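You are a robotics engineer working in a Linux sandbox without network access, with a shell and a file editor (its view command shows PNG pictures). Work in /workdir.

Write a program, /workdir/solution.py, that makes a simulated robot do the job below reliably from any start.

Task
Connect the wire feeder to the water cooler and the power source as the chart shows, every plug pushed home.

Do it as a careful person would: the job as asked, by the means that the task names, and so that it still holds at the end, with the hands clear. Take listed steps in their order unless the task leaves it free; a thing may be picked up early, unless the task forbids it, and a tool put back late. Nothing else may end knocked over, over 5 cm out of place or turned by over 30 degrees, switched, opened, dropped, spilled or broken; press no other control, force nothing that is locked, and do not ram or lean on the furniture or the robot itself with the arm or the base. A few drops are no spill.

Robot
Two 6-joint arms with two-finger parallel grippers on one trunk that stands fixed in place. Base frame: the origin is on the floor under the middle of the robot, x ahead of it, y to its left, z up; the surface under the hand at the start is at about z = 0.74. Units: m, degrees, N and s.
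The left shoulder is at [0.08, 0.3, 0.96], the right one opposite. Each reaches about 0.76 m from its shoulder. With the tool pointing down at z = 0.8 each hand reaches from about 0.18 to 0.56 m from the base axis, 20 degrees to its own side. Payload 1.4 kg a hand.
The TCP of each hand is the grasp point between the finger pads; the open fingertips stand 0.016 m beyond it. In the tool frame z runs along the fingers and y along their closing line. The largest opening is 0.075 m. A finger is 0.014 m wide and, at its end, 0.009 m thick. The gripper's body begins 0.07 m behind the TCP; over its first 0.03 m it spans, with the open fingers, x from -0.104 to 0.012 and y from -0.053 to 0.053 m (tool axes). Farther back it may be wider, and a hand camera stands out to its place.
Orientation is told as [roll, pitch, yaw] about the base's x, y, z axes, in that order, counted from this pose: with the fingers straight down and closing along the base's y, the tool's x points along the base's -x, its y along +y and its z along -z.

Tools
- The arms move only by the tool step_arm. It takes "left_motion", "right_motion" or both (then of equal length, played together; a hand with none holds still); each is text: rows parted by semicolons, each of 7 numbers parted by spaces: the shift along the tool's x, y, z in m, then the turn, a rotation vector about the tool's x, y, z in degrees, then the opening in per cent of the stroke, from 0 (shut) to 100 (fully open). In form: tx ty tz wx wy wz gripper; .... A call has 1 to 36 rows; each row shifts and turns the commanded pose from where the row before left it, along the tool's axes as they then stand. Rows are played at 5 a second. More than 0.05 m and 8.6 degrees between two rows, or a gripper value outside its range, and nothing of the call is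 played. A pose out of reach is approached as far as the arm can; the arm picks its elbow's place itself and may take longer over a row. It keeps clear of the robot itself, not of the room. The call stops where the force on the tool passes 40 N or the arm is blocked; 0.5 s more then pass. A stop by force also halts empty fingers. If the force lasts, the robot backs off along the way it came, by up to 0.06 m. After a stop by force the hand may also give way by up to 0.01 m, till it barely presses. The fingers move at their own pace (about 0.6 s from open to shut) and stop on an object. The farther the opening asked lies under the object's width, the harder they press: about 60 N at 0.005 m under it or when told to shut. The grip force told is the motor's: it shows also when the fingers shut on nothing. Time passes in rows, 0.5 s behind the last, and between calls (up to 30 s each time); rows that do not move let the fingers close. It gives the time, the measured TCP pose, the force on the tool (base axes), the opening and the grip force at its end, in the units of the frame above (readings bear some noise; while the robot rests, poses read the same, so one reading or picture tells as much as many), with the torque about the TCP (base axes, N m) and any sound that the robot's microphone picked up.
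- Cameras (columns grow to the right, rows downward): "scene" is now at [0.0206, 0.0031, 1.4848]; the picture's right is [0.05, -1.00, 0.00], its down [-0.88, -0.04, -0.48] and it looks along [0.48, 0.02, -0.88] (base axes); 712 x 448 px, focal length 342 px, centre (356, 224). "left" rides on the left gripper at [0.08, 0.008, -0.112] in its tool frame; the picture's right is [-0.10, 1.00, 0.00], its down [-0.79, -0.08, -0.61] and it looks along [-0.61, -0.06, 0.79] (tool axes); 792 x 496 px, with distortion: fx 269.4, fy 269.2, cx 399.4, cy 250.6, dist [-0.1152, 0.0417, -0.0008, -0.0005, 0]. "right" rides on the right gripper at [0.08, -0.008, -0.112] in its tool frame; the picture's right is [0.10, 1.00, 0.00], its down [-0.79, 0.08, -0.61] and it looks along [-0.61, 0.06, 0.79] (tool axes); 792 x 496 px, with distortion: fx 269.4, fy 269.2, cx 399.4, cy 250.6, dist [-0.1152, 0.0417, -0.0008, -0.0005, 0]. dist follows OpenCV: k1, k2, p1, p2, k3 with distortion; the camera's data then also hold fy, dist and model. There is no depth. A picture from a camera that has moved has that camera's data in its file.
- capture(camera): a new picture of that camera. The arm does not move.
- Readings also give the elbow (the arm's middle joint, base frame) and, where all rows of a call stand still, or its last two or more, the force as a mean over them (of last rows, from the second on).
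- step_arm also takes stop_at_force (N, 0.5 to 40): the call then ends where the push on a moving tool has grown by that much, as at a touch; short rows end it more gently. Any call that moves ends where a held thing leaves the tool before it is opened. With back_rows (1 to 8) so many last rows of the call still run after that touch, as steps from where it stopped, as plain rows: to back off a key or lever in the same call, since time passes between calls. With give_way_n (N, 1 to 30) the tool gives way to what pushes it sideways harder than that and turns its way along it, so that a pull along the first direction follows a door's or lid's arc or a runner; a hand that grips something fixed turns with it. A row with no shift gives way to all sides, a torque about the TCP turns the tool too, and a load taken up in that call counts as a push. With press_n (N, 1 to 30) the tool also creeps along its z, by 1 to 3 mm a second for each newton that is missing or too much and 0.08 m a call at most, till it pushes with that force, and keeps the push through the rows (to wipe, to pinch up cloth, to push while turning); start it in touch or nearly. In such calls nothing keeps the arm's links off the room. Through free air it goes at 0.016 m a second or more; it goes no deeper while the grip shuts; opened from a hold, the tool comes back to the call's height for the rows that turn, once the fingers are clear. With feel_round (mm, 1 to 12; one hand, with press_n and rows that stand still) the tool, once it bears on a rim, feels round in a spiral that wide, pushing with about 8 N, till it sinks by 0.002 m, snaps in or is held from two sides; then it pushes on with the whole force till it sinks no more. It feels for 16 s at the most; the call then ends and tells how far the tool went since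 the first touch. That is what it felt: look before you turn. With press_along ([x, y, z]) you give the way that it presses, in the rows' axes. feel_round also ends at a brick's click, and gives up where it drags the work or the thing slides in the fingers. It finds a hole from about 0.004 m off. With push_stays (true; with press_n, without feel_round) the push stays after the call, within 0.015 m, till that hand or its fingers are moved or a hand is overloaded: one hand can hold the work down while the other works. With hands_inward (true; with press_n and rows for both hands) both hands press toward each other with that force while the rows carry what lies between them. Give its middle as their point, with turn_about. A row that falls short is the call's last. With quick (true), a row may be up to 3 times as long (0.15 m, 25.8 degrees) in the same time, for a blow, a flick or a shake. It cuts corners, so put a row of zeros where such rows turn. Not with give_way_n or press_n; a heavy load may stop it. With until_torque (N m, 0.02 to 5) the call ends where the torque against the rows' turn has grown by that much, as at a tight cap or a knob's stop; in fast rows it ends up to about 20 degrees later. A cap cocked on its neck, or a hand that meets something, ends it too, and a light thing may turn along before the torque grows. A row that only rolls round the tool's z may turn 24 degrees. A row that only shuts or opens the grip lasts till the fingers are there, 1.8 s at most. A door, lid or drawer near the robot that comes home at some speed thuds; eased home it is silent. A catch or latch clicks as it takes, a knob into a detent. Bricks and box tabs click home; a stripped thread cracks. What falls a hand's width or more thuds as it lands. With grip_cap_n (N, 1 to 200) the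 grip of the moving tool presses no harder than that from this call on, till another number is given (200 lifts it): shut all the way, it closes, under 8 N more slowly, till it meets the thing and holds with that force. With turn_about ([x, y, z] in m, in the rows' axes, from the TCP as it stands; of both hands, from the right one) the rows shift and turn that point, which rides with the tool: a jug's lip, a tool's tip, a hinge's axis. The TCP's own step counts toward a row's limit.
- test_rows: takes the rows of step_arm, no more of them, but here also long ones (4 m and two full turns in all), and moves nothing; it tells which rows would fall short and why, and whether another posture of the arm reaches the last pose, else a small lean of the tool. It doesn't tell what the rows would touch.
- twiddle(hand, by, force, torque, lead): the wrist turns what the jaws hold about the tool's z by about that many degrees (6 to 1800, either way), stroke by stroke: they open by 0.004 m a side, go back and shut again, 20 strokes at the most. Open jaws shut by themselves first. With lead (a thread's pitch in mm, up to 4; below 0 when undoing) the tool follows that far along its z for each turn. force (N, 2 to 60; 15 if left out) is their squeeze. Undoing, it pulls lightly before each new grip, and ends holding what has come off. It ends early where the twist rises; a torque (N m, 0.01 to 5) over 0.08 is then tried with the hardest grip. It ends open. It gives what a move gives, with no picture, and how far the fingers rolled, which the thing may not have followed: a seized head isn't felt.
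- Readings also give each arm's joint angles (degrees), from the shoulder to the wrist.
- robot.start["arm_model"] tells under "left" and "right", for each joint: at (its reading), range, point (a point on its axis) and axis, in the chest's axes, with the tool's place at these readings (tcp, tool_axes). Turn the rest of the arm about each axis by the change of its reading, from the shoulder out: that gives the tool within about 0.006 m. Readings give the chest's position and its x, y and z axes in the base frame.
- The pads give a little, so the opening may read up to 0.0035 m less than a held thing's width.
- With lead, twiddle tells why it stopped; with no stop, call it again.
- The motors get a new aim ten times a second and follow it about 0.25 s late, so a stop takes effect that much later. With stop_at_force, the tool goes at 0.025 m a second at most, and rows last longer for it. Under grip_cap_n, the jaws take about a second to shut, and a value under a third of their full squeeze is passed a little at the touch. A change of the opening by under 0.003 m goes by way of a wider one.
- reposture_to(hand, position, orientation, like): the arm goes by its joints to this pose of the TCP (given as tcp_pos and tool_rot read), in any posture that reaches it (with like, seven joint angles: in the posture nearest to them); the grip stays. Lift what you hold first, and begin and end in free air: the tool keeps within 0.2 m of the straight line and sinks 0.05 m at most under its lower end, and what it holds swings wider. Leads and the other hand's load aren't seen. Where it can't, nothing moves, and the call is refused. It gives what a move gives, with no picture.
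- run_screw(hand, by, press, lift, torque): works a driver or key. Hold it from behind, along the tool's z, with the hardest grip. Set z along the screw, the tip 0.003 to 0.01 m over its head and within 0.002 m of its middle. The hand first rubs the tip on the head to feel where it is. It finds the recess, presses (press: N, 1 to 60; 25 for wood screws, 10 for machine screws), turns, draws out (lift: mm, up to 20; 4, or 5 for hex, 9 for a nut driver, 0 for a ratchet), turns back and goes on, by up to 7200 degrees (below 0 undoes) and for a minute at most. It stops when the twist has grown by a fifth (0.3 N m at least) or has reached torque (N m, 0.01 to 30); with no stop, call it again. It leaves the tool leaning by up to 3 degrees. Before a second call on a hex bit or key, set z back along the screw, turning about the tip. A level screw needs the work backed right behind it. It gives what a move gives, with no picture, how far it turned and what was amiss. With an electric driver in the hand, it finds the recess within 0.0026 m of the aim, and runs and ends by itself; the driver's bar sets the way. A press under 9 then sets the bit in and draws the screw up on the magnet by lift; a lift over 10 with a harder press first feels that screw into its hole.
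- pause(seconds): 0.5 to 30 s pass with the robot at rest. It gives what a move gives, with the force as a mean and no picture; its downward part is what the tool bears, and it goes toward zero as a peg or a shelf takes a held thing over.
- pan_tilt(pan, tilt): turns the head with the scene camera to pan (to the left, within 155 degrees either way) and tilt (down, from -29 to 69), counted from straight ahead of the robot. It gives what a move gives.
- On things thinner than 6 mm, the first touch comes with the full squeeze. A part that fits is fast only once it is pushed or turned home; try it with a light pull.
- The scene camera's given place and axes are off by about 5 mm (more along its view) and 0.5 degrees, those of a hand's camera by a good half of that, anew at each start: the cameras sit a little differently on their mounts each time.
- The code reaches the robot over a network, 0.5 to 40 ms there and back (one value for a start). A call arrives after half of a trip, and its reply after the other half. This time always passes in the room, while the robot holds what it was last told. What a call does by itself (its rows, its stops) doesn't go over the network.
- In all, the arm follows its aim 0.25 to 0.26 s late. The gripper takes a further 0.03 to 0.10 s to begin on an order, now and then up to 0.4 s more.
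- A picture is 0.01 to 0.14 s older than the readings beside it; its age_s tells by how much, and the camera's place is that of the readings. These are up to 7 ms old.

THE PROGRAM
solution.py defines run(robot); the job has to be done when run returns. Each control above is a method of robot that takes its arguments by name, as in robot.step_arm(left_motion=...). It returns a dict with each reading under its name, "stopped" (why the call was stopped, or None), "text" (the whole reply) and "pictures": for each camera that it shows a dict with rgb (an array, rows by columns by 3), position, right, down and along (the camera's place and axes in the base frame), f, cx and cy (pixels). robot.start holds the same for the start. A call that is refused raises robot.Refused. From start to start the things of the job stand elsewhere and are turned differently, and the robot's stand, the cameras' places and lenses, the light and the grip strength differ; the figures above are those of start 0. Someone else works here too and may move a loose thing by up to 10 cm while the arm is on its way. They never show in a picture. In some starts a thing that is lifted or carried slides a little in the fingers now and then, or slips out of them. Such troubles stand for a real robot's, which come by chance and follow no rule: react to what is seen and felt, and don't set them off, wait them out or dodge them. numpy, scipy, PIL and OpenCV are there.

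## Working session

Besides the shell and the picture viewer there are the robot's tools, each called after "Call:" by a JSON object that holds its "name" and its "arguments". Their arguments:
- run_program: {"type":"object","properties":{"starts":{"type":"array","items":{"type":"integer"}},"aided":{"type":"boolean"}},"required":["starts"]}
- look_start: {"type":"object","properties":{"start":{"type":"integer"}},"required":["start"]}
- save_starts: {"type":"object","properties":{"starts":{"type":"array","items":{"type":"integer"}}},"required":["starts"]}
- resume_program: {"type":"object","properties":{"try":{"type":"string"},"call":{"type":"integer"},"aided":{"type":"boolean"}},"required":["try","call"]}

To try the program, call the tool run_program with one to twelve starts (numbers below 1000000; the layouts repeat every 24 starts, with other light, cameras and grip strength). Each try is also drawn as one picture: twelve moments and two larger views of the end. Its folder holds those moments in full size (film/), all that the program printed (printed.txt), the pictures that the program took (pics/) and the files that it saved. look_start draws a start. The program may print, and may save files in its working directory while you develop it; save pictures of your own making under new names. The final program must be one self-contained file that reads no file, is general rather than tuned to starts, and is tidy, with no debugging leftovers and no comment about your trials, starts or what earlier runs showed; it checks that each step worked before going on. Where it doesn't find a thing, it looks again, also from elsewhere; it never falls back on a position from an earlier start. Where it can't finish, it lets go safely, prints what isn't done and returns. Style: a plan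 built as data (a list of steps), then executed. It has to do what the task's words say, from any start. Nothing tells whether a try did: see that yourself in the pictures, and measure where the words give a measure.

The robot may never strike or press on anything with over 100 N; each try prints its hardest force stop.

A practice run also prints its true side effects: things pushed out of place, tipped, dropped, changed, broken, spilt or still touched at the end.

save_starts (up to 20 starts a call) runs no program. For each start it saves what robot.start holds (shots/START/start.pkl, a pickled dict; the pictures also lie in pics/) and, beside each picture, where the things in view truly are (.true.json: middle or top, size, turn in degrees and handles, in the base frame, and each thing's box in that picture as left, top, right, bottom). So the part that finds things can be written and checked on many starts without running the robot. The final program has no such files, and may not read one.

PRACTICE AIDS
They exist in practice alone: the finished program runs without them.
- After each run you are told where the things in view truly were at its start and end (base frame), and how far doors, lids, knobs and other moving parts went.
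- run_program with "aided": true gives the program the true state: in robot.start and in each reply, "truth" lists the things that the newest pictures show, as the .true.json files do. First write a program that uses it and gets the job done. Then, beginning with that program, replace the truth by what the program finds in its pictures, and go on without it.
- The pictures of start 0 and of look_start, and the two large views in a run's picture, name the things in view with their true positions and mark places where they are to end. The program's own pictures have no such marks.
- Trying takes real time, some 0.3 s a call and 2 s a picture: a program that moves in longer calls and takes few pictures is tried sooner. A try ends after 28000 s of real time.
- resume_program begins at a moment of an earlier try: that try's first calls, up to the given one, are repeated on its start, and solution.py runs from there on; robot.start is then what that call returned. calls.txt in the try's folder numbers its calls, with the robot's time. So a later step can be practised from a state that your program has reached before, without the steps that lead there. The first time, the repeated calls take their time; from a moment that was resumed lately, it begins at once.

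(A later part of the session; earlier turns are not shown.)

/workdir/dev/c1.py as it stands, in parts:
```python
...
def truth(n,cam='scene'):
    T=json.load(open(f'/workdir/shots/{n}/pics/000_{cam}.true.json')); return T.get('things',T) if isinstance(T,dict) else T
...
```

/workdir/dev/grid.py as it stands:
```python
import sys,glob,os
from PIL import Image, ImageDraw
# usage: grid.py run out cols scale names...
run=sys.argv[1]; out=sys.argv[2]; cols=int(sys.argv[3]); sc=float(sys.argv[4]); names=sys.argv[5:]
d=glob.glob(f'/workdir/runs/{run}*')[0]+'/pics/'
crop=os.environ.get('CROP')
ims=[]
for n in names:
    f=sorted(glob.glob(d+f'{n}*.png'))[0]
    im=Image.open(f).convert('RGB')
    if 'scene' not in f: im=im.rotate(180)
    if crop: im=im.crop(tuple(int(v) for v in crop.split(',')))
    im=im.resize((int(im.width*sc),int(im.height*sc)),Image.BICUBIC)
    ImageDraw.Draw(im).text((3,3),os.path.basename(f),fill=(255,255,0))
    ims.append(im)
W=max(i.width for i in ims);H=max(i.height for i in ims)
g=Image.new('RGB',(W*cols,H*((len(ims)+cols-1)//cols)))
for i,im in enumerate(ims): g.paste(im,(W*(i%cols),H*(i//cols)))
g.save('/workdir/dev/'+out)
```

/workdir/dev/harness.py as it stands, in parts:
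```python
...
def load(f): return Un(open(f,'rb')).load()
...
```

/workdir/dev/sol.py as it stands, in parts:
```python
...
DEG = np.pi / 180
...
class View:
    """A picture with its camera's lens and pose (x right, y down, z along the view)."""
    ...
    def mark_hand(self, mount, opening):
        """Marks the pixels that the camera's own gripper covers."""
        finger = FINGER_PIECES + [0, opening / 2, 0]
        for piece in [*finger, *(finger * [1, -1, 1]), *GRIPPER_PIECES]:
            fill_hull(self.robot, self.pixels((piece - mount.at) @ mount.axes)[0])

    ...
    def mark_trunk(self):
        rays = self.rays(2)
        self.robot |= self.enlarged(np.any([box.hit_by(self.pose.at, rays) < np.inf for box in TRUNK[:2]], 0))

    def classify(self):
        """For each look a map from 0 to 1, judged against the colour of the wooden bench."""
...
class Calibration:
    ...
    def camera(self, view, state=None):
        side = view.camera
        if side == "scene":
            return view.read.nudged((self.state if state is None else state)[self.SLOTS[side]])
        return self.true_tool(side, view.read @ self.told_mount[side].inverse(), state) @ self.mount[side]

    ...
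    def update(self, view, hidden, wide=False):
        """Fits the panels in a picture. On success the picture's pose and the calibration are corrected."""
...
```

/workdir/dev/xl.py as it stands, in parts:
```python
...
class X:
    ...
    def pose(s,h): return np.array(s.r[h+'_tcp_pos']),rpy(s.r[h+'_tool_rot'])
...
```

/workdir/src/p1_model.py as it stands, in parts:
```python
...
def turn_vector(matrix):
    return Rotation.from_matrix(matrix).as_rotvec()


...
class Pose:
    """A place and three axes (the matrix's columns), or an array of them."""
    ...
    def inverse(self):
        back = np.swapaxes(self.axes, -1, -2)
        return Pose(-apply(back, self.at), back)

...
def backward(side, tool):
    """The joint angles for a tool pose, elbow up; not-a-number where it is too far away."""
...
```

```bash
cd /workdir; head -90 runs/013_start1/printed.txt | cut -c1-170; grep -n "==\|plug, " runs/013_start1/printed.txt
```

```text
[0 0s] == 0 get_bearings real 0 cpu 1
[0 0s] look left True drift [-0.2 -0.2  0. ] [ 0.04 -0.06 -0.07] [ 1.2 -0.7  0.8 -3.7  1.3 -1.6]
[0 0s] look right True drift [-0.3 -0.   0.1] [-0.   -0.14  0.05] [-0.2 -1.6  1.4 -6.4 -0.1  2.4]
[5 10s] look left True drift [-0.8  0.5  0.2] [ 0.43 -0.02  0.15] [ 0.5  0.1  0.2 -3.7  1.7 -2. ]
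[8 16s] look right True drift [-1.   0.1  0.3] [-0.44 -0.15 -0.08] [-0.8 -1.3  1.3 -6.7 -0.6  1.9]
[9 19s] == 1 connect blue feeder real 33 cpu 8
[10 19s] hold left ready at [ 0.454 -0.117] hd -87 s 0.053 lean 47 roll 15 m 14.0 match 0.39
[12 26s] look left True drift [ 0.5  0.6 -1.9] [ 0.55 -0.02  0.11] [ 0.3  0.5  0.  -3.5  1.9 -1.9]
[12 26s] aimed [0.5 0.7] 0.7 truth-est [  0.6 -14.8   0. ] yaw 178.0/-86.7 tilt 90
[15 31s] shut 0.0159 F [-1.1  1.   3.8] tool err [ 0.7  0.1 -1. ] [ 0.3 -0.8 -0.2]
[18 36s] look left True drift [-0.  -0.7  0.5] [ 0.19 -0.1  -0.12] [ 0.3  0.5 -0.  -3.5  1.9 -1.9]
[18 36s] in hand [0. 0. 0.] [0. 0. 0.] truth-est [-10.8  -1.2  -0.3] yaw 96.0/0.5 tilt 91
[18 36s] push roll 0
[19 38s]    tip [-6.5  1.3  1.6] [ 0.2 -0.5  0.4] F [-1.2  1.5  0.9]
[20 39s]    tip [-6.9  0.6  0.8] [0.2 0.2 0.2] F [-0.7 -0.5 -2.1]
[21 40s]    tip [ 6.   0.6 -2. ] [ 0.5  0.8 -0.4] F [-8.7  1.4  4.4]
[22 42s]    tip [ 7.   0.3 -0.4] [ 0.2  0.4 -0.4] F [-7.1  0.8 -0.1]
[23 43s]    tip [8.  0.4 0.4] [-0.   0.3 -0.3] F [-6.2 -0.2 -1.1]
[24 44s]    tip [9.5 0.4 0.9] [ 0.1  0.3 -0.3] F [-10.5   0.8  -1.9]
[25 46s]    | heard: snap
[25 46s]    tip [13.7  0.2  1.9] [-0.1 -0.1 -0.1] F [-11.1   0.1  -2.3]
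[26 47s]    tip [10.3 -0.8 -1.1] [ 0.   0.5 -0.6] F [-2.7  1.7 -0.5]
[26 47s] == 2 connect green feeder real 74 cpu 14
[30 52s] hold right ready at [0.379 0.091] hd 90 s 0.053 lean 47 roll 0 m 20.6 match 0.82
[32 58s] look right False drift [ 0. -0.  0.] [0. 0. 0.] [-0.8 -1.3  1.4 -6.7 -0.7  1.8]
[32 58s] aimed [12.   1.5] -1.2 truth-est [-12.9  11.6   0. ] yaw 176.0/88.7 tilt 90
[35 64s] shut 0.0159 F [-2.2 -4.2  9.5] tool err [ 3.8 -1.5  4.5] [ 0.1 -1.5 -0.1]
[38 68s] look right False drift [-0. -0.  0.] [0. 0. 0.] [-0.8 -1.3  1.4 -6.7 -0.7  1.8]
[38 68s] in hand [0. 0. 0.] [0. 0. 0.] truth-est [-21.9  -4.7  -3.9] yaw -93.0/1.2 tilt 90
[38 68s] push roll 0
[39 70s]    tip [-8.4 -1.6 -0.5] [-0.1 -0.1 -0.3] F [-1.2 -1.8  0. ]
[40 71s]    tip [-6.7  0.   0.1] [0.1 0.2 0.2] F [-1.3  0.  -0.3]
[41 73s]    tip [ 9.4 -0.5  1.6] [-0.2 -0.1 -0.2] F [-1.2  0.1  0.1]
[42 74s]    tip [10.9 -0.9  1.4] [-0.5  0.3 -0.2] F [-8.2 -1.1  1.3]
[43 75s]    tip [11.4 -0.8  1.6] [-0.5  0.3 -0.1] F [-9.8  1.2  0.9]
[44 76s]    tip [12.3 -0.8  1.5] [-0.   0.2 -0.1] F [-17.5  -3.3   3.2]
[45 78s]    tip [13.4 -1.2  2.2] [-0.1  0.5 -0.2] F [-17.9   0.8   2. ]
[46 79s]    tip [13.8 -0.8  2.5] [-0.2  0.6 -0.3] F [-21.5  -1.8   0.4]
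[47 81s]    tip [ 9.7 -0.7  0.7] [-0.3  1.5  0.2] F [-1.   0.4  1. ]
[48 82s]    tip [-3.  -0.3  3.8] [-0.  -0.6 -0.4] F [ 2.3  1.4 -0.3]
[49 83s]    tip [-5.6 -0.3  3.9] [-0.2 -0.4 -0.2] F [ 1.5  1.1 -0.9]
[50 84s]    tip [-7.1  0.2  3.1] [-0.   0.2  0. ] F [ 0.4 -0.  -0.7]
[51 85s]    tip [9.  0.4 3.8] [ 0.2 -0.  -0. ] F [1.  1.3 0.4]
[52 87s]    tip [12.1  2.3  5.6] [ 0.7 -0.6 -0.2] F [-1.9  0.7 -1.5]
[53 88s]    tip [16.   2.3  5.5] [ 0.9 -0.8 -0.1] F [-6.6  1.5 -1.5]
[54 89s]    tip [20.5  2.4  6.3] [ 1.5 -1.   0. ] F [-7.1  1.2 -5.2]
[55 90s]    tip [24.1  2.4  6.6] [ 1.1 -0.7  0. ] F [-15.   -1.   -1.3]
[56 92s]    | heard: snap
[56 92s]    tip [28.7  2.6  7. ] [ 1.2 -0.6 -0.2] F [-18.   -1.1  -3. ]
[57 94s]    tip [24.6  2.8  4.1] [1.2 0.1 0.4] F [-5.9 -3.4  0.9]
[57 94s] == 3 connect black feeder real 143 cpu 20
[61 99s] hold right ready at [0.253 0.24 ] hd 88 s 0.062 lean 46 roll 0 m 20.4 match 0.80
[63 105s] look right False drift [ 0. -0. -0.] [0. 0. 0.] [-0.8 -1.3  1.4 -6.7 -0.7  1.8]
[63 105s] aimed [3.8 1.7] 0.5 truth-est [-5.5 10.3  0. ] yaw -2.0/88.8 tilt 90
[66 110s]    | stopped in row 1 (right hand): the force on the tool passed its limit at 40 N (the readings are from after the stop); the commanded pose is now the measure
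black plug, feeder: the right arm stopped: stopped in row 1 (right hand): the force on the tool passed its limit at 40 N (the readings are from after the stop); the comma
[70 116s] hold right ready at [0.255 0.245] hd 87 s 0.062 lean 46 roll 0 m 19.9 match 0.73
[72 123s] look right False drift [ 0. -0. -0.] [0. 0. 0.] [-0.8 -1.3  1.4 -6.7 -0.7  1.8]
[72 123s] aimed [-9.9  2.2] 2.9 truth-est [7.9 8.6 0. ] yaw 178.0/89.7 tilt 90
[75 128s] shut 0.0244 F [-1.5 -5.   8.8] tool err [ 9.5 -2.4 10.4] [-0.4 -2.8 -0.2]
[78 134s] look right True drift [-0.6 -0.3 -0.2] [-0.36 -0.09 -0.03] [-0.8 -1.1  1.4 -6.9 -0.8  2. ]
[78 134s] in hand [0. 0. 0.] [0. 0. 0.] truth-est [-5.7 -2.1  0.2] yaw 55.0/1.2 tilt 91
[78 134s] push roll 0
[79 136s]    tip [-13.7  -3.2  -5.1] [-0.3  1.6 -0.1] F [-2.5  0.7  1.4]
[80 137s]    tip [-6.2  0.5  1. ] [0.  0.2 0.2] F [-3.3  0.2  0.8]
[81 138s]    tip [-6.5  0.4  0.2] [0.  0.2 0.2] F [-2.2 -0.7 -0.5]
[82 140s]    tip [ 3.2  0.7 -8.5] [-0.5  2.7  0.9] F [-12.9  -0.6   4.3]
[83 141s]    tip [-0.2  0.7  4.3] [-0.  -1.3 -0.3] F [ 0.   1.9 -3.7]
[84 142s]    tip [-3.2  0.   6.4] [ 0.5 -1.2 -0.1] F [ 2.7  2.2 -5.2]
[85 142s]    tip [-5.   0.   6.8] [ 0.3 -0.8 -0.2] F [-0.9  0.4 -4. ]
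[86 144s]    tip [ 8.2  0.  -0.8] [-0.4  1.9  0.3] F [-11.2  -0.    2.7]
[87 146s]    tip [8.9 0.9 0.9] [0.  1.1 0.3] F [-4.   1.2 -4.8]
[88 147s]    tip [9.2 1.2 2.8] [0.1 0.6 0.1] F [-5.5  1.  -4.6]
[89 148s]    tip [10.5  1.1  4. ] [0.3 0.5 0.2] F [-7.5  3.6 -4.7]
[90 150s]    tip [11.5  1.2  5.2] [0.3 0.4 0.2] F [-12.9   2.5  -6.2]
[91 151s]    tip [13.6  1.4  5.6] [0.3 0.3 0.1] F [-20.9   0.   -3.6]
[92 153s]    tip [9.  1.8 2.9] [0.  1.4 0.3] F [ 2.9  0.9 -5.4]
[93 154s]    tip [6.4 2.7 8. ] [ 1.1 -3.  -0.5] F [ 11.9   2.  -13. ]
[94 155s]    tip [4.7 2.5 9.9] [ 1.4 -3.5 -0.4] F [ 20.7   2.3 -18.5]
[95 156s]    tip [3.1 1.1 8.2] [ 0.7 -2.5 -0.8] F [ 17.7   2.9 -13.6]
[96 157s]    tip [ 5.  -1.4 -4.6] [-0.9  1.9  0.4] F [-3.2 -0.   5.4]
[97 159s]    tip [ 1.1  1.2 -1.9] [-0.1  0.9  0.6] F [ 4.4  0.7 -3.8]
[98 160s]    tip [ 1.7 -0.3  0.8] [-0.   0.  -0.1] F [ 4.3  1.2 -3.6]
[99 162s]    tip [ 2.5 -0.   2.8] [-0.2 -0.2 -0.1] F [-1.4  0.3 -3. ]
[100 163s]    tip [4.6 0.4 3.8] [-0.1 -0.3 -0.1] F [-6.3  0.6 -4.7]
[101 164s]    tip [8.4 0.2 5.2] [-0.2 -0.5 -0.3] F [-9.4  1.1 -1.5]
[102 166s]    tip [3.2 0.8 3.8] [-0.3  0.6  0.1] F [ 5.5  1.3 -1.5]
[103 167s]    tip [-24.2  -7.3 -14.7] [-2.6  4.2  0. ] F [ 0.7  0.4 -1.4]
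[104 168s]    tip [-17.6  -0.3  -8.8] [-1.1  2.6  0.3] F [-3.8 -1.7  0.1]
[105 169s]    tip [-8.5  3.9 -0.8] [0.2 0.3 0.3] F [-1.9  1.1 -1.1]
1:[0 0s] == 0 get_bearings real 0 cpu 1
6:[9 19s] == 1 connect blue feeder real 33 cpu 8
23:[26 47s] == 2 connect green feeder real 74 cpu 14
51:[57 94s] == 3 connect black feeder real 143 cpu 20
56:black plug, feeder: the right arm stopped: stopped in row 1 (right hand): the force on the tool passed its limit at 40 N (the readings are from after the stop); the commanded pose is now the measured one
120:black plug, feeder: the plug did not go in
124:black plug, feeder: the black lead is not where it was seen
237:black plug, feeder: the plug did not go in
276:[301 441s] == 4 connect red feeder real 777 cpu 48
279:red plug, feeder: the red lead is not where it was seen
282:red plug, feeder: the red lead is not where it was seen
285:red plug, feeder: the red lead is not where it was seen
288:red plug, feeder: the red lead is not where it was seen
291:red plug, feeder: the red lead is not where it was seen
294:red plug, feeder: the red lead is not where it was seen
297:red plug, feeder: the red lead is not where it was seen
300:red plug, feeder: the red lead is not where it was seen
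301:[335 518s] == 5 connect grey feeder real 883 cpu 68
316:grey plug, feeder: the right arm stopped: stopped in row 4 (right hand): the force on the tool passed its limit at 40 N (the readings are from after the stop); the commanded pose is now the measured one
332:grey plug, feeder: the right arm stopped: stopped in row 3 (right hand): the force on the tool passed its limit at 40 N (the readings are from after the stop); the commanded pose is now the measured one
347:grey plug, feeder: the right arm stopped: stopped in row 3 (right hand): the force on the tool passed its limit at 40 N (the readings are from after the stop); the commanded pose is now the measured one
350:grey plug, feeder: the grey lead is not where it was seen
355:grey plug, feeder: the right arm stopped: stopped in row 1 (right hand): the force on the tool passed its limit at 40 N (the readings are from after the stop); the commanded pose is now the measured one
360:grey plug, feeder: the right arm stopped: stopped in row 2 (right hand): the force on the tool passed its limit at 45 N (the readings are from after the stop); the commanded pose is now the measured one
365:grey plug, feeder: the right arm stopped: stopped in row 2 (right hand): the force on the tool passed its limit at 40 N (the readings are from after the stop); the commanded pose is now the measured one
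482:grey plug, feeder: the plug did not go in
```

View /workdir/runs/013_start1/film.png

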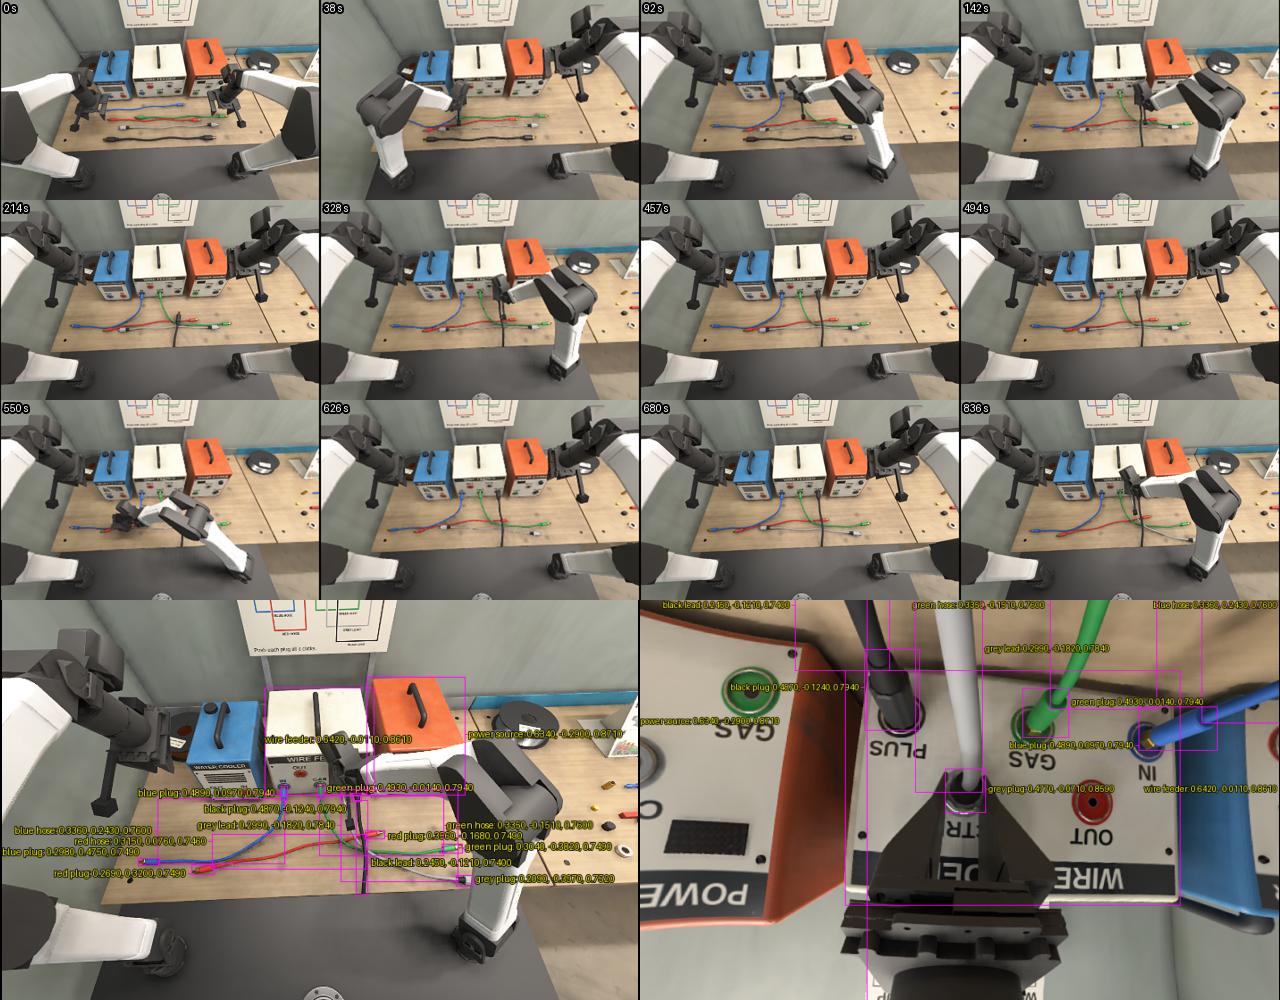

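```bash
cd /workdir; sed -n '276,366p' runs/013_start1/printed.txt | grep -v "tip \[" | cut -c1-150 | awk 'NR<8 || NR>24' | head -40; python3 dev/grid.py 013 g.png 3 0.8 012_ 018_ 032_ 038_ 063_ 078_ 306_ 310_ 008_ 2>&1 | tail -1; ls runs/013_start1/pics | grep png | tr '\n' ' '
```

```text
[301 441s] == 4 connect red feeder real 777 cpu 48
[305 447s] hold left ready at [ 0.351 -0.181] hd -85 s 0.053 lean 47 roll 0 m 18.4 match 0.55
[307 452s] look left True drift [ 0.8  1.4 -1.6] [ 0.53 -0.18  0.24] [ 0.3  0.5  0.1 -3.2  2.2 -1.9]
red plug, feeder: the red lead is not where it was seen
[309 457s] hold left ready at [ 0.351 -0.18 ] hd -87 s 0.053 lean 47 roll 0 m 18.5 match 0.57
[311 462s] look left True drift [ 0.5  0.9 -1.2] [ 0.43 -0.16  0.18] [ 0.3  0.5  0.1 -3.2  2.3 -1.8]
red plug, feeder: the red lead is not where it was seen
red plug, feeder: the red lead is not where it was seen
[335 518s] == 5 connect grey feeder real 883 cpu 68
[337 522s] hold right ready at [0.305 0.179] hd 95 s 0.050 lean 48 roll 0 m 10.8 match 0.51
[339 527s] look right False drift [ 0. -0.  0.] [0. 0. 0.] [-0.7 -0.7  1.4 -7.3 -0.8  2.4]
[339 527s] aimed [24.4 -0.4] -3.4 truth-est [-25.3  13.1   0. ] yaw 2.0/92.1 tilt 90
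[342 532s] shut 0.0222 F [-1.1 -4.9 10.8] tool err [12.6 -6.7 12.3] [ 1.1 -3.3 -1.2]
[345 537s] look right True drift [-0.5  0.2  0.1] [-0.21 -0.1   0.1 ] [-0.7 -0.7  1.5 -7.3 -0.8  2.4]
[345 537s] in hand [0. 0. 0.] [0. 0. 0.] truth-est [-47.4  -0.9  -6.8] yaw -95.0/1.4 tilt 87
[345 537s] push roll 0
[352 546s]    | stopped in row 4 (right hand): the force on the tool passed its limit at 40 N (the readings are from after the stop); the commanded po
grey plug, feeder: the right arm stopped: stopped in row 4 (right hand): the force on the tool passed its limit at 40 N (the readings are from after t
[358 556s] hold right ready at [0.31  0.174] hd 92 s 0.050 lean 48 roll 0 m 11.1 match 0.49
[360 562s] look right False drift [ 0. -0. -0.] [0. 0. 0.] [-0.7 -0.7  1.5 -7.3 -0.8  2.4]
[360 562s] aimed [17.5  0.8] -1.3 truth-est [-16.8  11.6   0. ] yaw 0.0/90.6 tilt 90
[363 566s] shut 0.0217 F [ 1.  -3.5  9.9] tool err [11.2 -7.5 11.9] [ 1.6 -3.4 -1.9]
[366 571s] look right True drift [-0.1 -0.1  0. ] [-0.18 -0.11  0.05] [-0.7 -0.7  1.5 -7.4 -0.8  2.5]
[366 571s] in hand [0. 0. 0.] [0. 0. 0.] truth-est [-37.8  -1.1  -6.4] yaw -131.0/1.5 tilt 87
[366 571s] push roll 0
[374 581s]    | stopped in row 3 (right hand): the force on the tool passed its limit at 40 N (the readings are from after the stop); the commanded po
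grey plug, feeder: the right arm stopped: stopped in row 3 (right hand): the force on the tool passed its limit at 40 N (the readings are from after t
[380 592s] hold right ready at [0.317 0.174] hd 90 s 0.050 lean 48 roll 7 m 10.0 match 0.44
[382 596s] look right False drift [ 0. -0.  0.] [0. 0. 0.] [-0.7 -0.7  1.5 -7.4 -0.8  2.5]
[382 596s] aimed [16.6  2.3] 1.9 truth-est [-16.4  10.9   0. ] yaw 5.0/91.8 tilt 90
[385 601s] shut 0.0226 F [-2.4 -8.4 13.8] tool err [ 8.9 -6.  10.6] [ 0.2 -2.7 -1.4]
[388 606s] look right True drift [-0.1  0.2 -0. ] [-0.14 -0.09  0.07] [-0.7 -0.7  1.5 -7.4 -0.9  2.5]
[388 606s] in hand [0. 0. 0.] [0. 0. 0.] truth-est [-35.2  -1.5  -6.3] yaw -103.0/1.3 tilt 88
[388 606s] push roll 0
[395 616s]    | stopped in row 3 (right hand): the force on the tool passed its limit at 40 N (the readings are from after the stop); the commanded po
grey plug, feeder: the right arm stopped: stopped in row 3 (right hand): the force on the tool passed its limit at 40 N (the readings are from after t
[401 626s] hold right ready at [0.318 0.173] hd 90 s 0.050 lean 48 roll 0 m 13.0 match 0.55
[403 631s] look right False drift [-0. -0.  0.] [0. 0. 0.] [-0.7 -0.7  1.5 -7.4 -0.9  2.5]
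grey plug, feeder: the grey lead is not where it was seen
[405 636s] hold right ready at [0.318 0.175] hd 91 s 0.050 lean 48 roll -7 m 12.9 match 0.56
IndexError: list index out of range
000_left.png 000_right.png 000_scene.png 004_scene.png 006_left.png 010_right.png 013_scene.png 016_left.png 023_left.png 038_scene.png 041_right.png 048_right.png 077_scene.png 080_right.png 088_scene.png 091_right.png 098_right.png 168_scene.png 170_right.png 172_scene.png 174_right.png 181_right.png 301_scene.png 303_left.png 309_left.png 345_scene.png 347_left.png 349_scene.png 351_left.png 353_scene.png 355_left.png 357_scene.png 359_left.png 361_scene.png 363_left.png 365_scene.png 367_left.png 369_scene.png 371_left.png 373_scene.png 375_left.png 377_scene.png 379_right.png 385_right.png 399_scene.png 401_right.png 407_right.png 422_scene.png 424_right.png 430_right.png 444_scene.png 446_right.png 448_scene.png 450_right.png 457_scene.png 459_right.png 464_scene.png 466_right.png 471_scene.png 473_right.png 479_right.png 
```

```bash
cd /workdir; head -24 runs/013_start1/calls.txt | cut -c1-110; tail -2 runs/013_start1/calls.txt | cut -c1-100; python3 dev/grid.py 013 g.png 3 0.8 016_ 023_ 041_ 048_ 091_ 098_ 347_ 379_ 385_ 2>&1 | tail -1
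```

```text
1 5.3 s step_arm
2 7.2 s step_arm
3 7.2 s capture
4 10.1 s step_arm
5 10.1 s capture
6 13.6 s step_arm
7 15.8 s step_arm
8 15.8 s capture
9 19.2 s step_arm
10 19.3 s capture
11 26.1 s step_arm
12 26.1 s capture
13 29.3 s step_arm
14 30.3 s step_arm
15 31.4 s step_arm
16 32.5 s step_arm
17 35.7 s step_arm
18 35.7 s capture
19 37.7 s step_arm
20 38.6 s step_arm
21 40.1 s step_arm
22 41.6 s step_arm
23 43.0 s step_arm
24 44.3 s step_arm
544 834.5 s step_arm
545 836.4 s step_arm
```

View /workdir/dev/g.png

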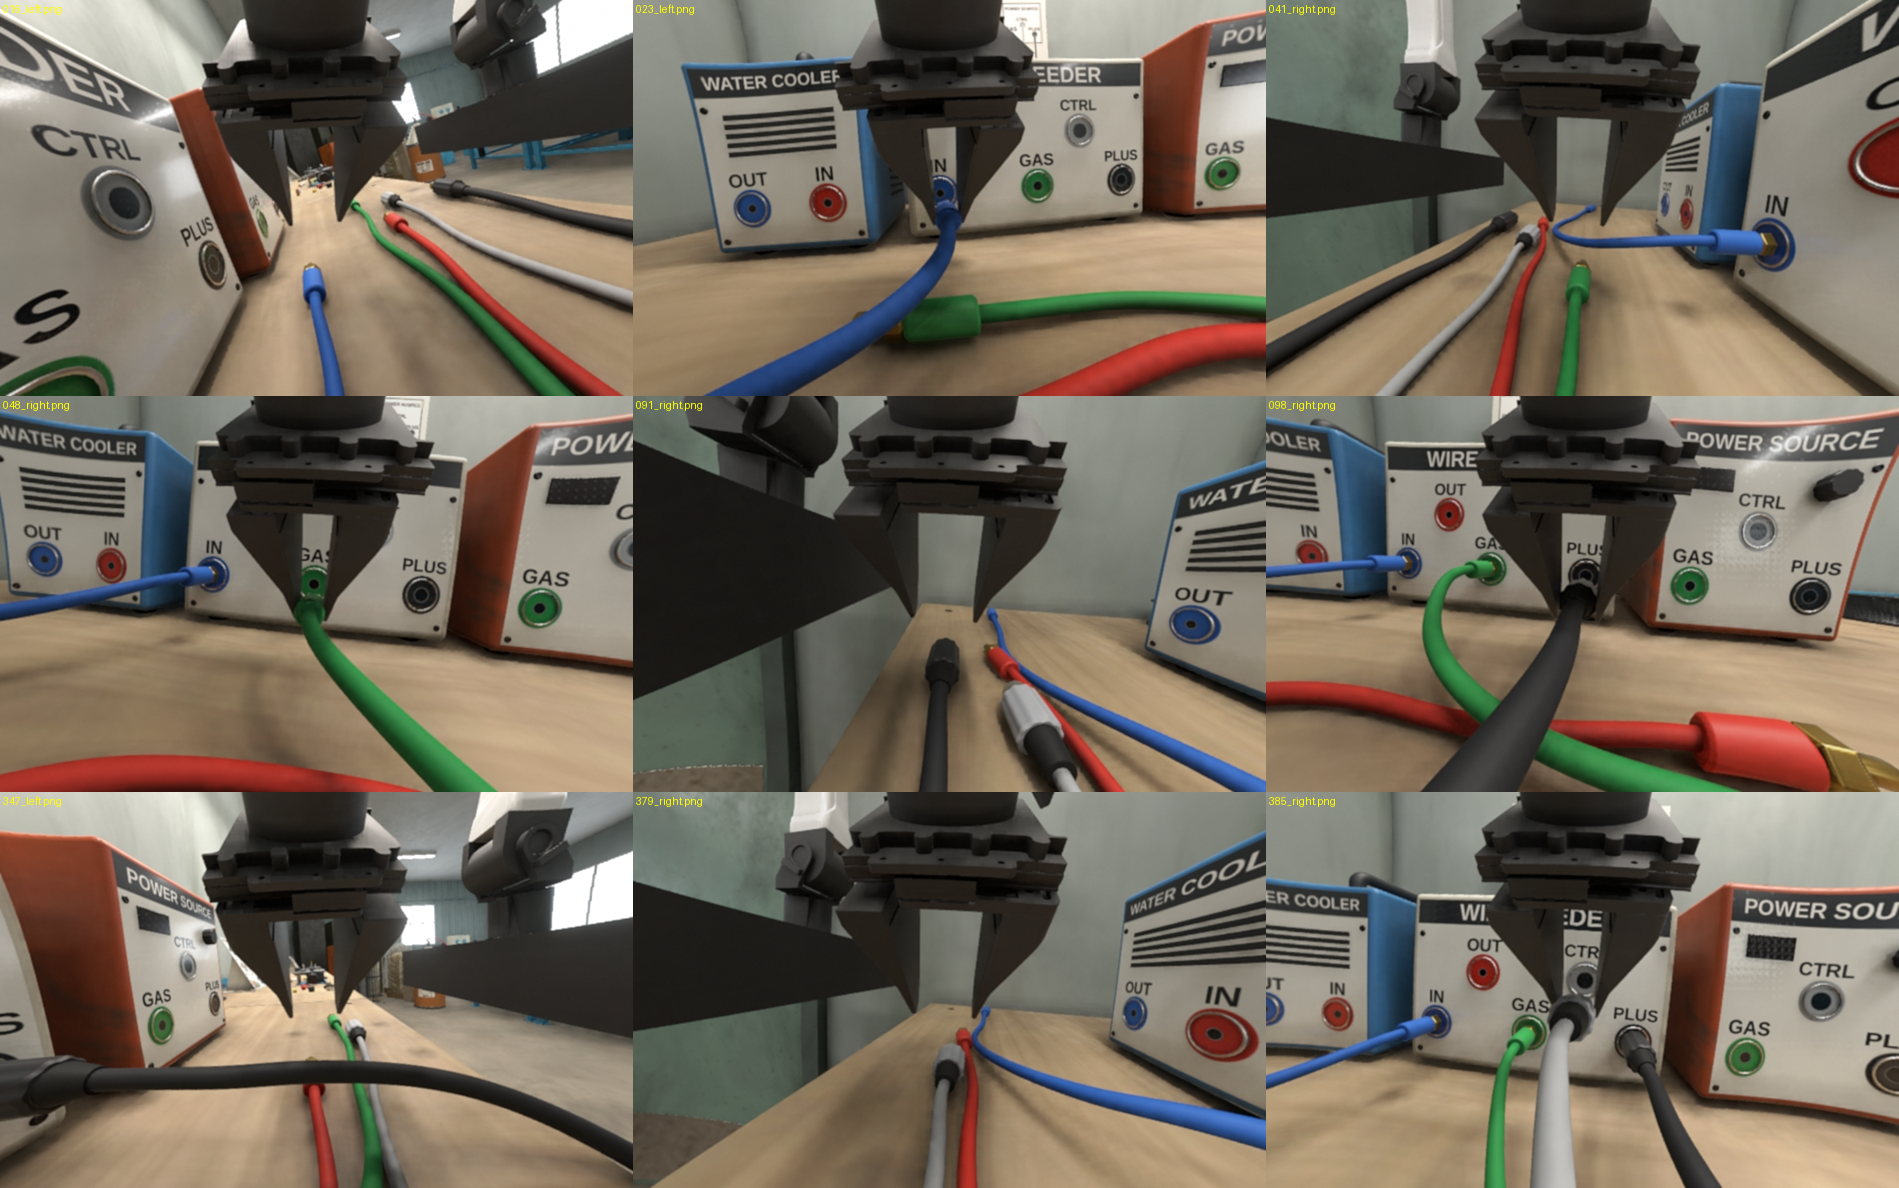

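```bash
cd /workdir; cat > dev/e1.py <<'E'
"""true camera poses of a run's hand pictures, with the machines at their true places"""
import sys,glob,json,os; sys.path.insert(0,'/workdir/dev')
from c1 import *
def run_pictures(run):
    d=glob.glob(f'/workdir/runs/{run}*')[0]; L=pickle.load(open(d+'/log.pkl','rb'))
    files=[f for f in sorted(glob.glob(d+'/pics/*.png'),key=lambda f:int(os.path.basename(f).split('_')[0])) if not os.path.basename(f).startswith('000')]
    last=None; out=[]; i=0
    for n,name,kw,r in L:
        if 'left_tcp_pos' in r: last=r
        if name=='capture':
            f=files[i]; i+=1; p=json.load(open(f[:-4]+'.json')); p['rgb']=np.array(Image.open(f).convert('RGB'))
            out.append((n,kw['camera'],p,last,r.get('truth'),f))
    return d,out
def true_state(n):
    st=np.zeros(9)
    for cam in('scene','left','right'):
      for th in truth(n,cam):
        for i,(m,k) in enumerate((('cooler','water cooler'),('feeder','wire feeder'),('power','power source'))):
            if th['name']==k:
                a=(th['yaw']+90)*DEG; p=np.array(th['centre'][:2])-(th['size'][1]/2-(0.014 if m=='power' else 0))*np.array([np.cos(a),np.sin(a)]); st[3*i:3*i+3]=[*p,a]
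    return st
if __name__=='__main__':
    run=sys.argv[1]; d,pics=run_pictures(run); n0=int(d.split('start')[1])
    import harness
    job=harness.load(sorted(glob.glob(d+'/snap_*step1.pkl'))[0])[0]; C=job.calibration
    st=true_state(n0%24); print('est',C.state[:9].round(3),'true',st.round(3))
    base=C.state.copy(); base[:9]=st; base[[2,5,8]]=C.state[[2,5,8]]-np.mean(C.state[[2,5,8]]-st[[2,5,8]])
    res=[]
    for n,cam,p,r,tr,f in pics:
        if cam=='scene': continue
        read=Pose(np.array(r[cam+'_tcp_pos']),rpy(r[cam+'_tool_rot'])); v=View(cam,p)
        C.state=base.copy(); C.state[21:24]=0; C.state[30:33]=0
        C.covariance=np.diag(np.square([0.0007,0.0007,0.15*DEG]*3+[1e-4]*6+([1.5*DEG]*3+[2.5*DEG]*3+[0.004]*3)*2))
        v.pose=C.camera(v); v.mark_trunk(); v.mark_hand(C.mount[cam],r[cam+'_opening']); v.classify()
        ok=C.update(v,v.robot,True)
        tool=v.pose@C.mount[cam].inverse(); q=backward(cam,read); dq=backward(cam,tool)-q
        print(n,cam[0],ok,'q',np.round(q/DEG).astype(int),'dq',np.round(dq/DEG,1),'dp',np.round((tool.at-read.at)*1e3),round(r[cam+'_opening'],3))
        if ok: res.append((n,cam,q,dq,r[cam+'_opening']))
    pickle.dump(res,open(f'/workdir/dev/e1_{run}.pkl','wb'))
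E
python3 dev/e1.py 013
```

```text
est [ 0.503  0.251 -0.002  0.52  -0.013  0.016  0.505 -0.29   0.014] true [0.49 0.25 0.   0.   0.   0.   0.   0.   0.  ]
5 l True q [ 36  14 128   1 115  29] dq [ 2.2 -1.8  1.7 -2.2  3.1 -0.5] dp [-3. -6.  9.] 0.075
8 r True q [-31  14 130   0  69 -24] dq [-1.6 -3.1  3.1 -6.8 -0.4  3. ] dp [ 5. 12. 17.] 0.075
12 l False q [ 43  42  96   1  66 -39] dq [ 0.4  0.4 -0.5 -3.1  1.8 -1.9] dp [12. -9.  7.] 0.031
18 l True q [ 36  27 129 -14 114  29] dq [ 2.2 -1.5  2.1 -3.1  2.8 -0.8] dp [-4. -6.  8.] 0.016
32 r True q [-41  39  99  14 124  36] dq [-2.9 -3.5  5.1 -8.5 -2.8 -0.3] dp [-6. 17. 13.] 0.032
38 r True q [-44  38 110   1  60 -34] dq [-2.9 -3.1  4.9 -6.6 -2.8 -0.1] dp [-9. 12. 14.] 0.016
63 r True q [-66  46  85  11 106  14] dq [-2.8 -1.7  2.2 -5.3 -2.7  1. ] dp [-12.  17.  13.] 0.039
72 r True q [-66  47  86  10 105  13] dq [-3.  -1.3  2.3 -6.2 -3.2  0.6] dp [-12.  19.  10.] 0.039
78 r True q [-31  28 132 -14  69 -25] dq [-1.3 -3.   3.2 -6.9 -0.2  3.5] dp [ 6. 11. 19.] 0.024
142 r True q [-52  24 120  31  44 -56] dq [-2.1 -2.6  2.8 -5.8 -0.9  1.8] dp [-0. 15.  7.] 0.038
146 r True q [-48  13 136  10  51 -54] dq [-2.  -3.2  2.8 -5.8 -1.1  2.2] dp [ 2. 13. 13.] 0.038
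152 r True q [-31  28 131 -13  71 -26] dq [-1.6 -3.3  3.6 -6.7 -0.7  2.9] dp [ 4. 11. 18.] 0.025
265 l False q [ 59  28 119  -7 109  43] dq [ 0.2  0.2 -0.2 -3.4  1.5 -2. ] dp [ 9. -8.  8.] 0.039
271 l False q [ 57  56  72  28 124  50] dq [ 0.2  0.1  0.1 -3.7  1.6 -2.1] dp [ 9. -8.  5.] 0.025
307 l False q [ 53  43  91   7  65 -21] dq [ 0.4  0.3 -0.4 -3.3  1.8 -1.9] dp [ 11. -10.   5.] 0.031
311 l False q [ 52  43  90   8  64 -23] dq [ 0.4  0.4 -0.5 -3.3  1.8 -1.9] dp [ 11. -11.   5.] 0.031
315 l False q [ 53  44  89   7  65 -21] dq [ 0.4  0.4 -0.6 -3.1  1.8 -2. ] dp [ 11. -11.   5.] 0.031
319 l False q [ 59  39 102  -6  78 -27] dq [ 0.3  0.3 -0.6 -3.   1.7 -1.9] dp [ 10. -10.   8.] 0.031
323 l False q [ 53  44  91   7  64 -22] dq [ 0.4  0.4 -0.5 -3.2  1.7 -2. ] dp [ 11. -10.   5.] 0.031
327 l False q [ 50  47  83  13  58 -19] dq [ 0.4  0.5 -0.6 -3.1  1.7 -1.9] dp [ 11. -10.   3.] 0.031
331 l False q [ 59  39 102  -6  78 -27] dq [ 0.4  0.3 -0.5 -3.2  1.7 -1.9] dp [  9. -10.   8.] 0.031
335 l False q [ 53  43  90   7  64 -22] dq [ 0.5  0.4 -0.5 -3.1  1.8 -1.9] dp [ 10. -11.   5.] 0.031
339 r True q [-54  42  95   9 120  27] dq [-3.1 -2.6  4.6 -8.7 -3.3  0.1] dp [-10.  18.  10.] 0.037
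345 r True q [-38  24 118   3  64 -29] dq [-2.7 -3.3  3.5 -5.3 -1.9  0.7] dp [-5. 14. 16.] 0.022
360 r True q [-54  41  96   7 118  24] dq [-3.1 -2.6  4.6 -8.8 -3.5  0.1] dp [-10.  17.  11.] 0.037
366 r True q [-37  24 118   3  65 -29] dq [-3.2 -3.6  3.9 -5.4 -2.8  0.1] dp [-7. 14. 17.] 0.022
382 r True q [-50  45  89  15 123  21] dq [-2.9 -3.   5.2 -9.  -3.1  0.1] dp [-9. 17.  9.] 0.037
388 r True q [-37  23 119   3  64 -29] dq [-3.2 -3.7  4.4 -5.9 -2.8  0.1] dp [-8. 14. 16.] 0.022
403 r True q [-53  41  96   7 117  23] dq [-3.1 -2.6  4.3 -8.1 -3.5  0.2] dp [-10.  17.  12.] 0.037
407 r True q [-56  39 102   0 111  26] dq [-3.2 -2.3  3.9 -7.8 -3.5  0.4] dp [-10.  17.  14.] 0.037
416 r True q [-64  35 113 -13  95  29] dq [-3.4 -1.7  2.5 -6.3 -3.6  0.8] dp [-14.  16.  17.] 0.037
423 r True q [-52  44  90  11 121  17] dq [-2.9 -2.9  5.1 -9.  -3.2  0.4] dp [-9. 17. 10.] 0.037
430 r True q [-58  38 104  -2 107  22] dq [-3.2 -2.1  3.5 -7.2 -3.5  0.6] dp [-11.  17.  14.] 0.037
436 r True q [-38  23 119   3  64 -29] dq [-3.2 -3.6  4.3 -5.7 -2.8  0. ] dp [-8. 14. 16.] 0.022
```

```bash
cd /workdir; python3 - <<'E'
p='dev/e1.py'; s=open(p).read()
s=s.replace("base=C.state.copy(); base[:9]=st; base[[2,5,8]]=C.state[[2,5,8]]-np.mean(C.state[[2,5,8]]-st[[2,5,8]])","base=C.state.copy(); k=[i for i in (0,3,6) if st[i]]; off=np.mean([st[i:i+2]-base[i:i+2] for i in k],0); base[[0,3,6]]+=off[0]; base[[1,4,7]]+=off[1]")
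s=s.replace("job=harness.load(sorted(glob.glob(d+'/snap_*step1.pkl'))[0])[0]","job=harness.load(sorted(glob.glob(d+'/snap_*.pkl'))[-1])[0]")
s=s.replace("print(n,cam[0],ok,'q'","tv=turn_vector(tool.axes@read.axes.T)/DEG; print(n,cam[0],int(ok),'rot',np.round(tv,1),'q'")
open(p,'w').write(s)
E
python3 dev/e1.py 013 | sort -s -k2,2 | awk 'NR<9 || NR>13' | head -26
```

```text
est [ 0.502  0.252  0.001  0.52  -0.012  0.02   0.505 -0.289  0.019] true [0.49 0.25 0.   0.   0.   0.   0.   0.   0.  ]
5 l 1 rot [ 0.9 -3.5 -0.3] q [ 36  14 128   1 115  29] dq [ 2.4 -1.5  1.4 -2.2  3.5  0. ] dp [-3. -6.  9.] 0.075
12 l 1 rot [ 0.2 -4.2 -0.1] q [ 43  42  96   1  66 -39] dq [ 1.7 -0.7  1.4 -3.2  3.3 -1. ] dp [-0. -8.  4.] 0.031
18 l 1 rot [ 1.  -3.3 -0.4] q [ 36  27 129 -14 114  29] dq [ 2.3 -1.   1.5 -2.7  3.3 -0.3] dp [-2. -7.  8.] 0.016
265 l 1 rot [-0.1 -3.3 -0.4] q [ 59  28 119  -7 109  43] dq [ 1.9 -0.2  0.4 -2.3  3.1 -0.9] dp [-3. -7.  5.] 0.039
271 l 1 rot [ 0.3 -3.  -1. ] q [ 57  56  72  28 124  50] dq [ 1.7 -0.2  0.9 -2.4  2.7 -0.6] dp [-4. -9.  3.] 0.025
307 l 1 rot [-0.3 -4.5  0. ] q [ 53  43  91   7  65 -21] dq [ 1.9 -0.2  1.1 -3.4  3.8 -0.8] dp [ -1. -10.   0.] 0.031
311 l 1 rot [-0.3 -4.3  0.1] q [ 52  43  90   8  64 -23] dq [ 1.9 -0.3  1.1 -3.4  3.7 -0.7] dp [ -1. -10.   0.] 0.031
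335 l 1 rot [-0.3 -4.4 -0.1] q [ 53  43  90   7  64 -22] dq [ 1.8 -0.2  1.  -3.1  3.7 -1. ] dp [ -1. -10.   1.] 0.031
8 r 1 rot [ 1.1 -6.1  1.9] q [-31  14 130   0  69 -24] dq [-2.7 -4.4  4.8 -6.5 -2.2  0.9] dp [-4. 10. 17.] 0.075
32 r 1 rot [ 3.4 -7.1  1.8] q [-41  39  99  14 124  36] dq [-2.5 -3.4  5.9 -9.6 -2.2  0.8] dp [-5. 15.  9.] 0.032
38 r 1 rot [ 2.  -5.2  1.8] q [-44  38 110   1  60 -34] dq [-2.4 -3.1  5.1 -7.5 -2.2  0.9] dp [-6. 11. 14.] 0.016
63 r 1 rot [ 3.9 -4.8  1.8] q [-66  46  85  11 106  14] dq [-2.9 -1.7  2.7 -6.1 -2.9  1.1] dp [-13.  17.  11.] 0.039
72 r 1 rot [ 3.8 -4.8  1.8] q [-66  47  86  10 105  13] dq [-2.9 -1.5  2.7 -6.4 -3.   1.1] dp [-12.  17.  10.] 0.039
78 r 1 rot [ 1.1 -5.9  2. ] q [-31  28 132 -14  69 -25] dq [-2.6 -3.7  5.2 -7.5 -2.2  1. ] dp [-4. 10. 17.] 0.024
142 r 1 rot [ 3.  -3.9  1.9] q [-52  24 120  31  44 -56] dq [-3.5 -2.1  2.8 -3.9 -1.6 -2.1] dp [-8. 16.  4.] 0.038
146 r 1 rot [ 2.6 -4.7  1.8] q [-48  13 136  10  51 -54] dq [-3.6 -3.1  3.  -4.1 -2.4 -1.2] dp [-6. 14. 11.] 0.038
152 r 1 rot [ 1.1 -6.   2. ] q [-31  28 131 -13  71 -26] dq [-2.6 -3.8  5.3 -7.5 -2.2  0.9] dp [-4. 10. 16.] 0.025
339 r 1 rot [ 4.1 -6.1  1.8] q [-54  42  95   9 120  27] dq [-2.8 -2.7  4.9 -8.5 -2.8  0.9] dp [-10.  15.  10.] 0.037
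345 r 1 rot [ 1.5 -5.6  1.9] q [-38  24 118   3  64 -29] dq [-2.8 -3.7  4.8 -6.8 -2.4  0.8] dp [-7. 12. 15.] 0.022
360 r 1 rot [ 4.  -6.1  1.6] q [-54  41  96   7 118  24] dq [-2.7 -2.7  4.7 -8.3 -2.8  1. ] dp [-9. 15. 11.] 0.037
366 r 1 rot [ 1.5 -5.7  1.9] q [-37  24 118   3  65 -29] dq [-2.9 -3.7  4.9 -7.  -2.5  0.8] dp [-7. 12. 15.] 0.022
382 r 1 rot [ 3.9 -6.3  1.8] q [-50  45  89  15 123  21] dq [-2.6 -3.   5.3 -8.7 -2.5  1. ] dp [-8. 15.  9.] 0.037
388 r 1 rot [ 1.6 -5.7  1.9] q [-37  23 119   3  64 -29] dq [-2.9 -3.7  4.9 -7.  -2.5  0.8] dp [-7. 12. 15.] 0.022
403 r 1 rot [ 3.8 -6.1  1.7] q [-53  41  96   7 117  23] dq [-2.7 -2.7  4.6 -8.  -2.8  1.1] dp [-8. 15. 11.] 0.037
407 r 1 rot [ 3.9 -5.9  1.7] q [-56  39 102   0 111  26] dq [-2.8 -2.5  4.3 -7.9 -2.9  1.2] dp [-9. 15. 13.] 0.037
```

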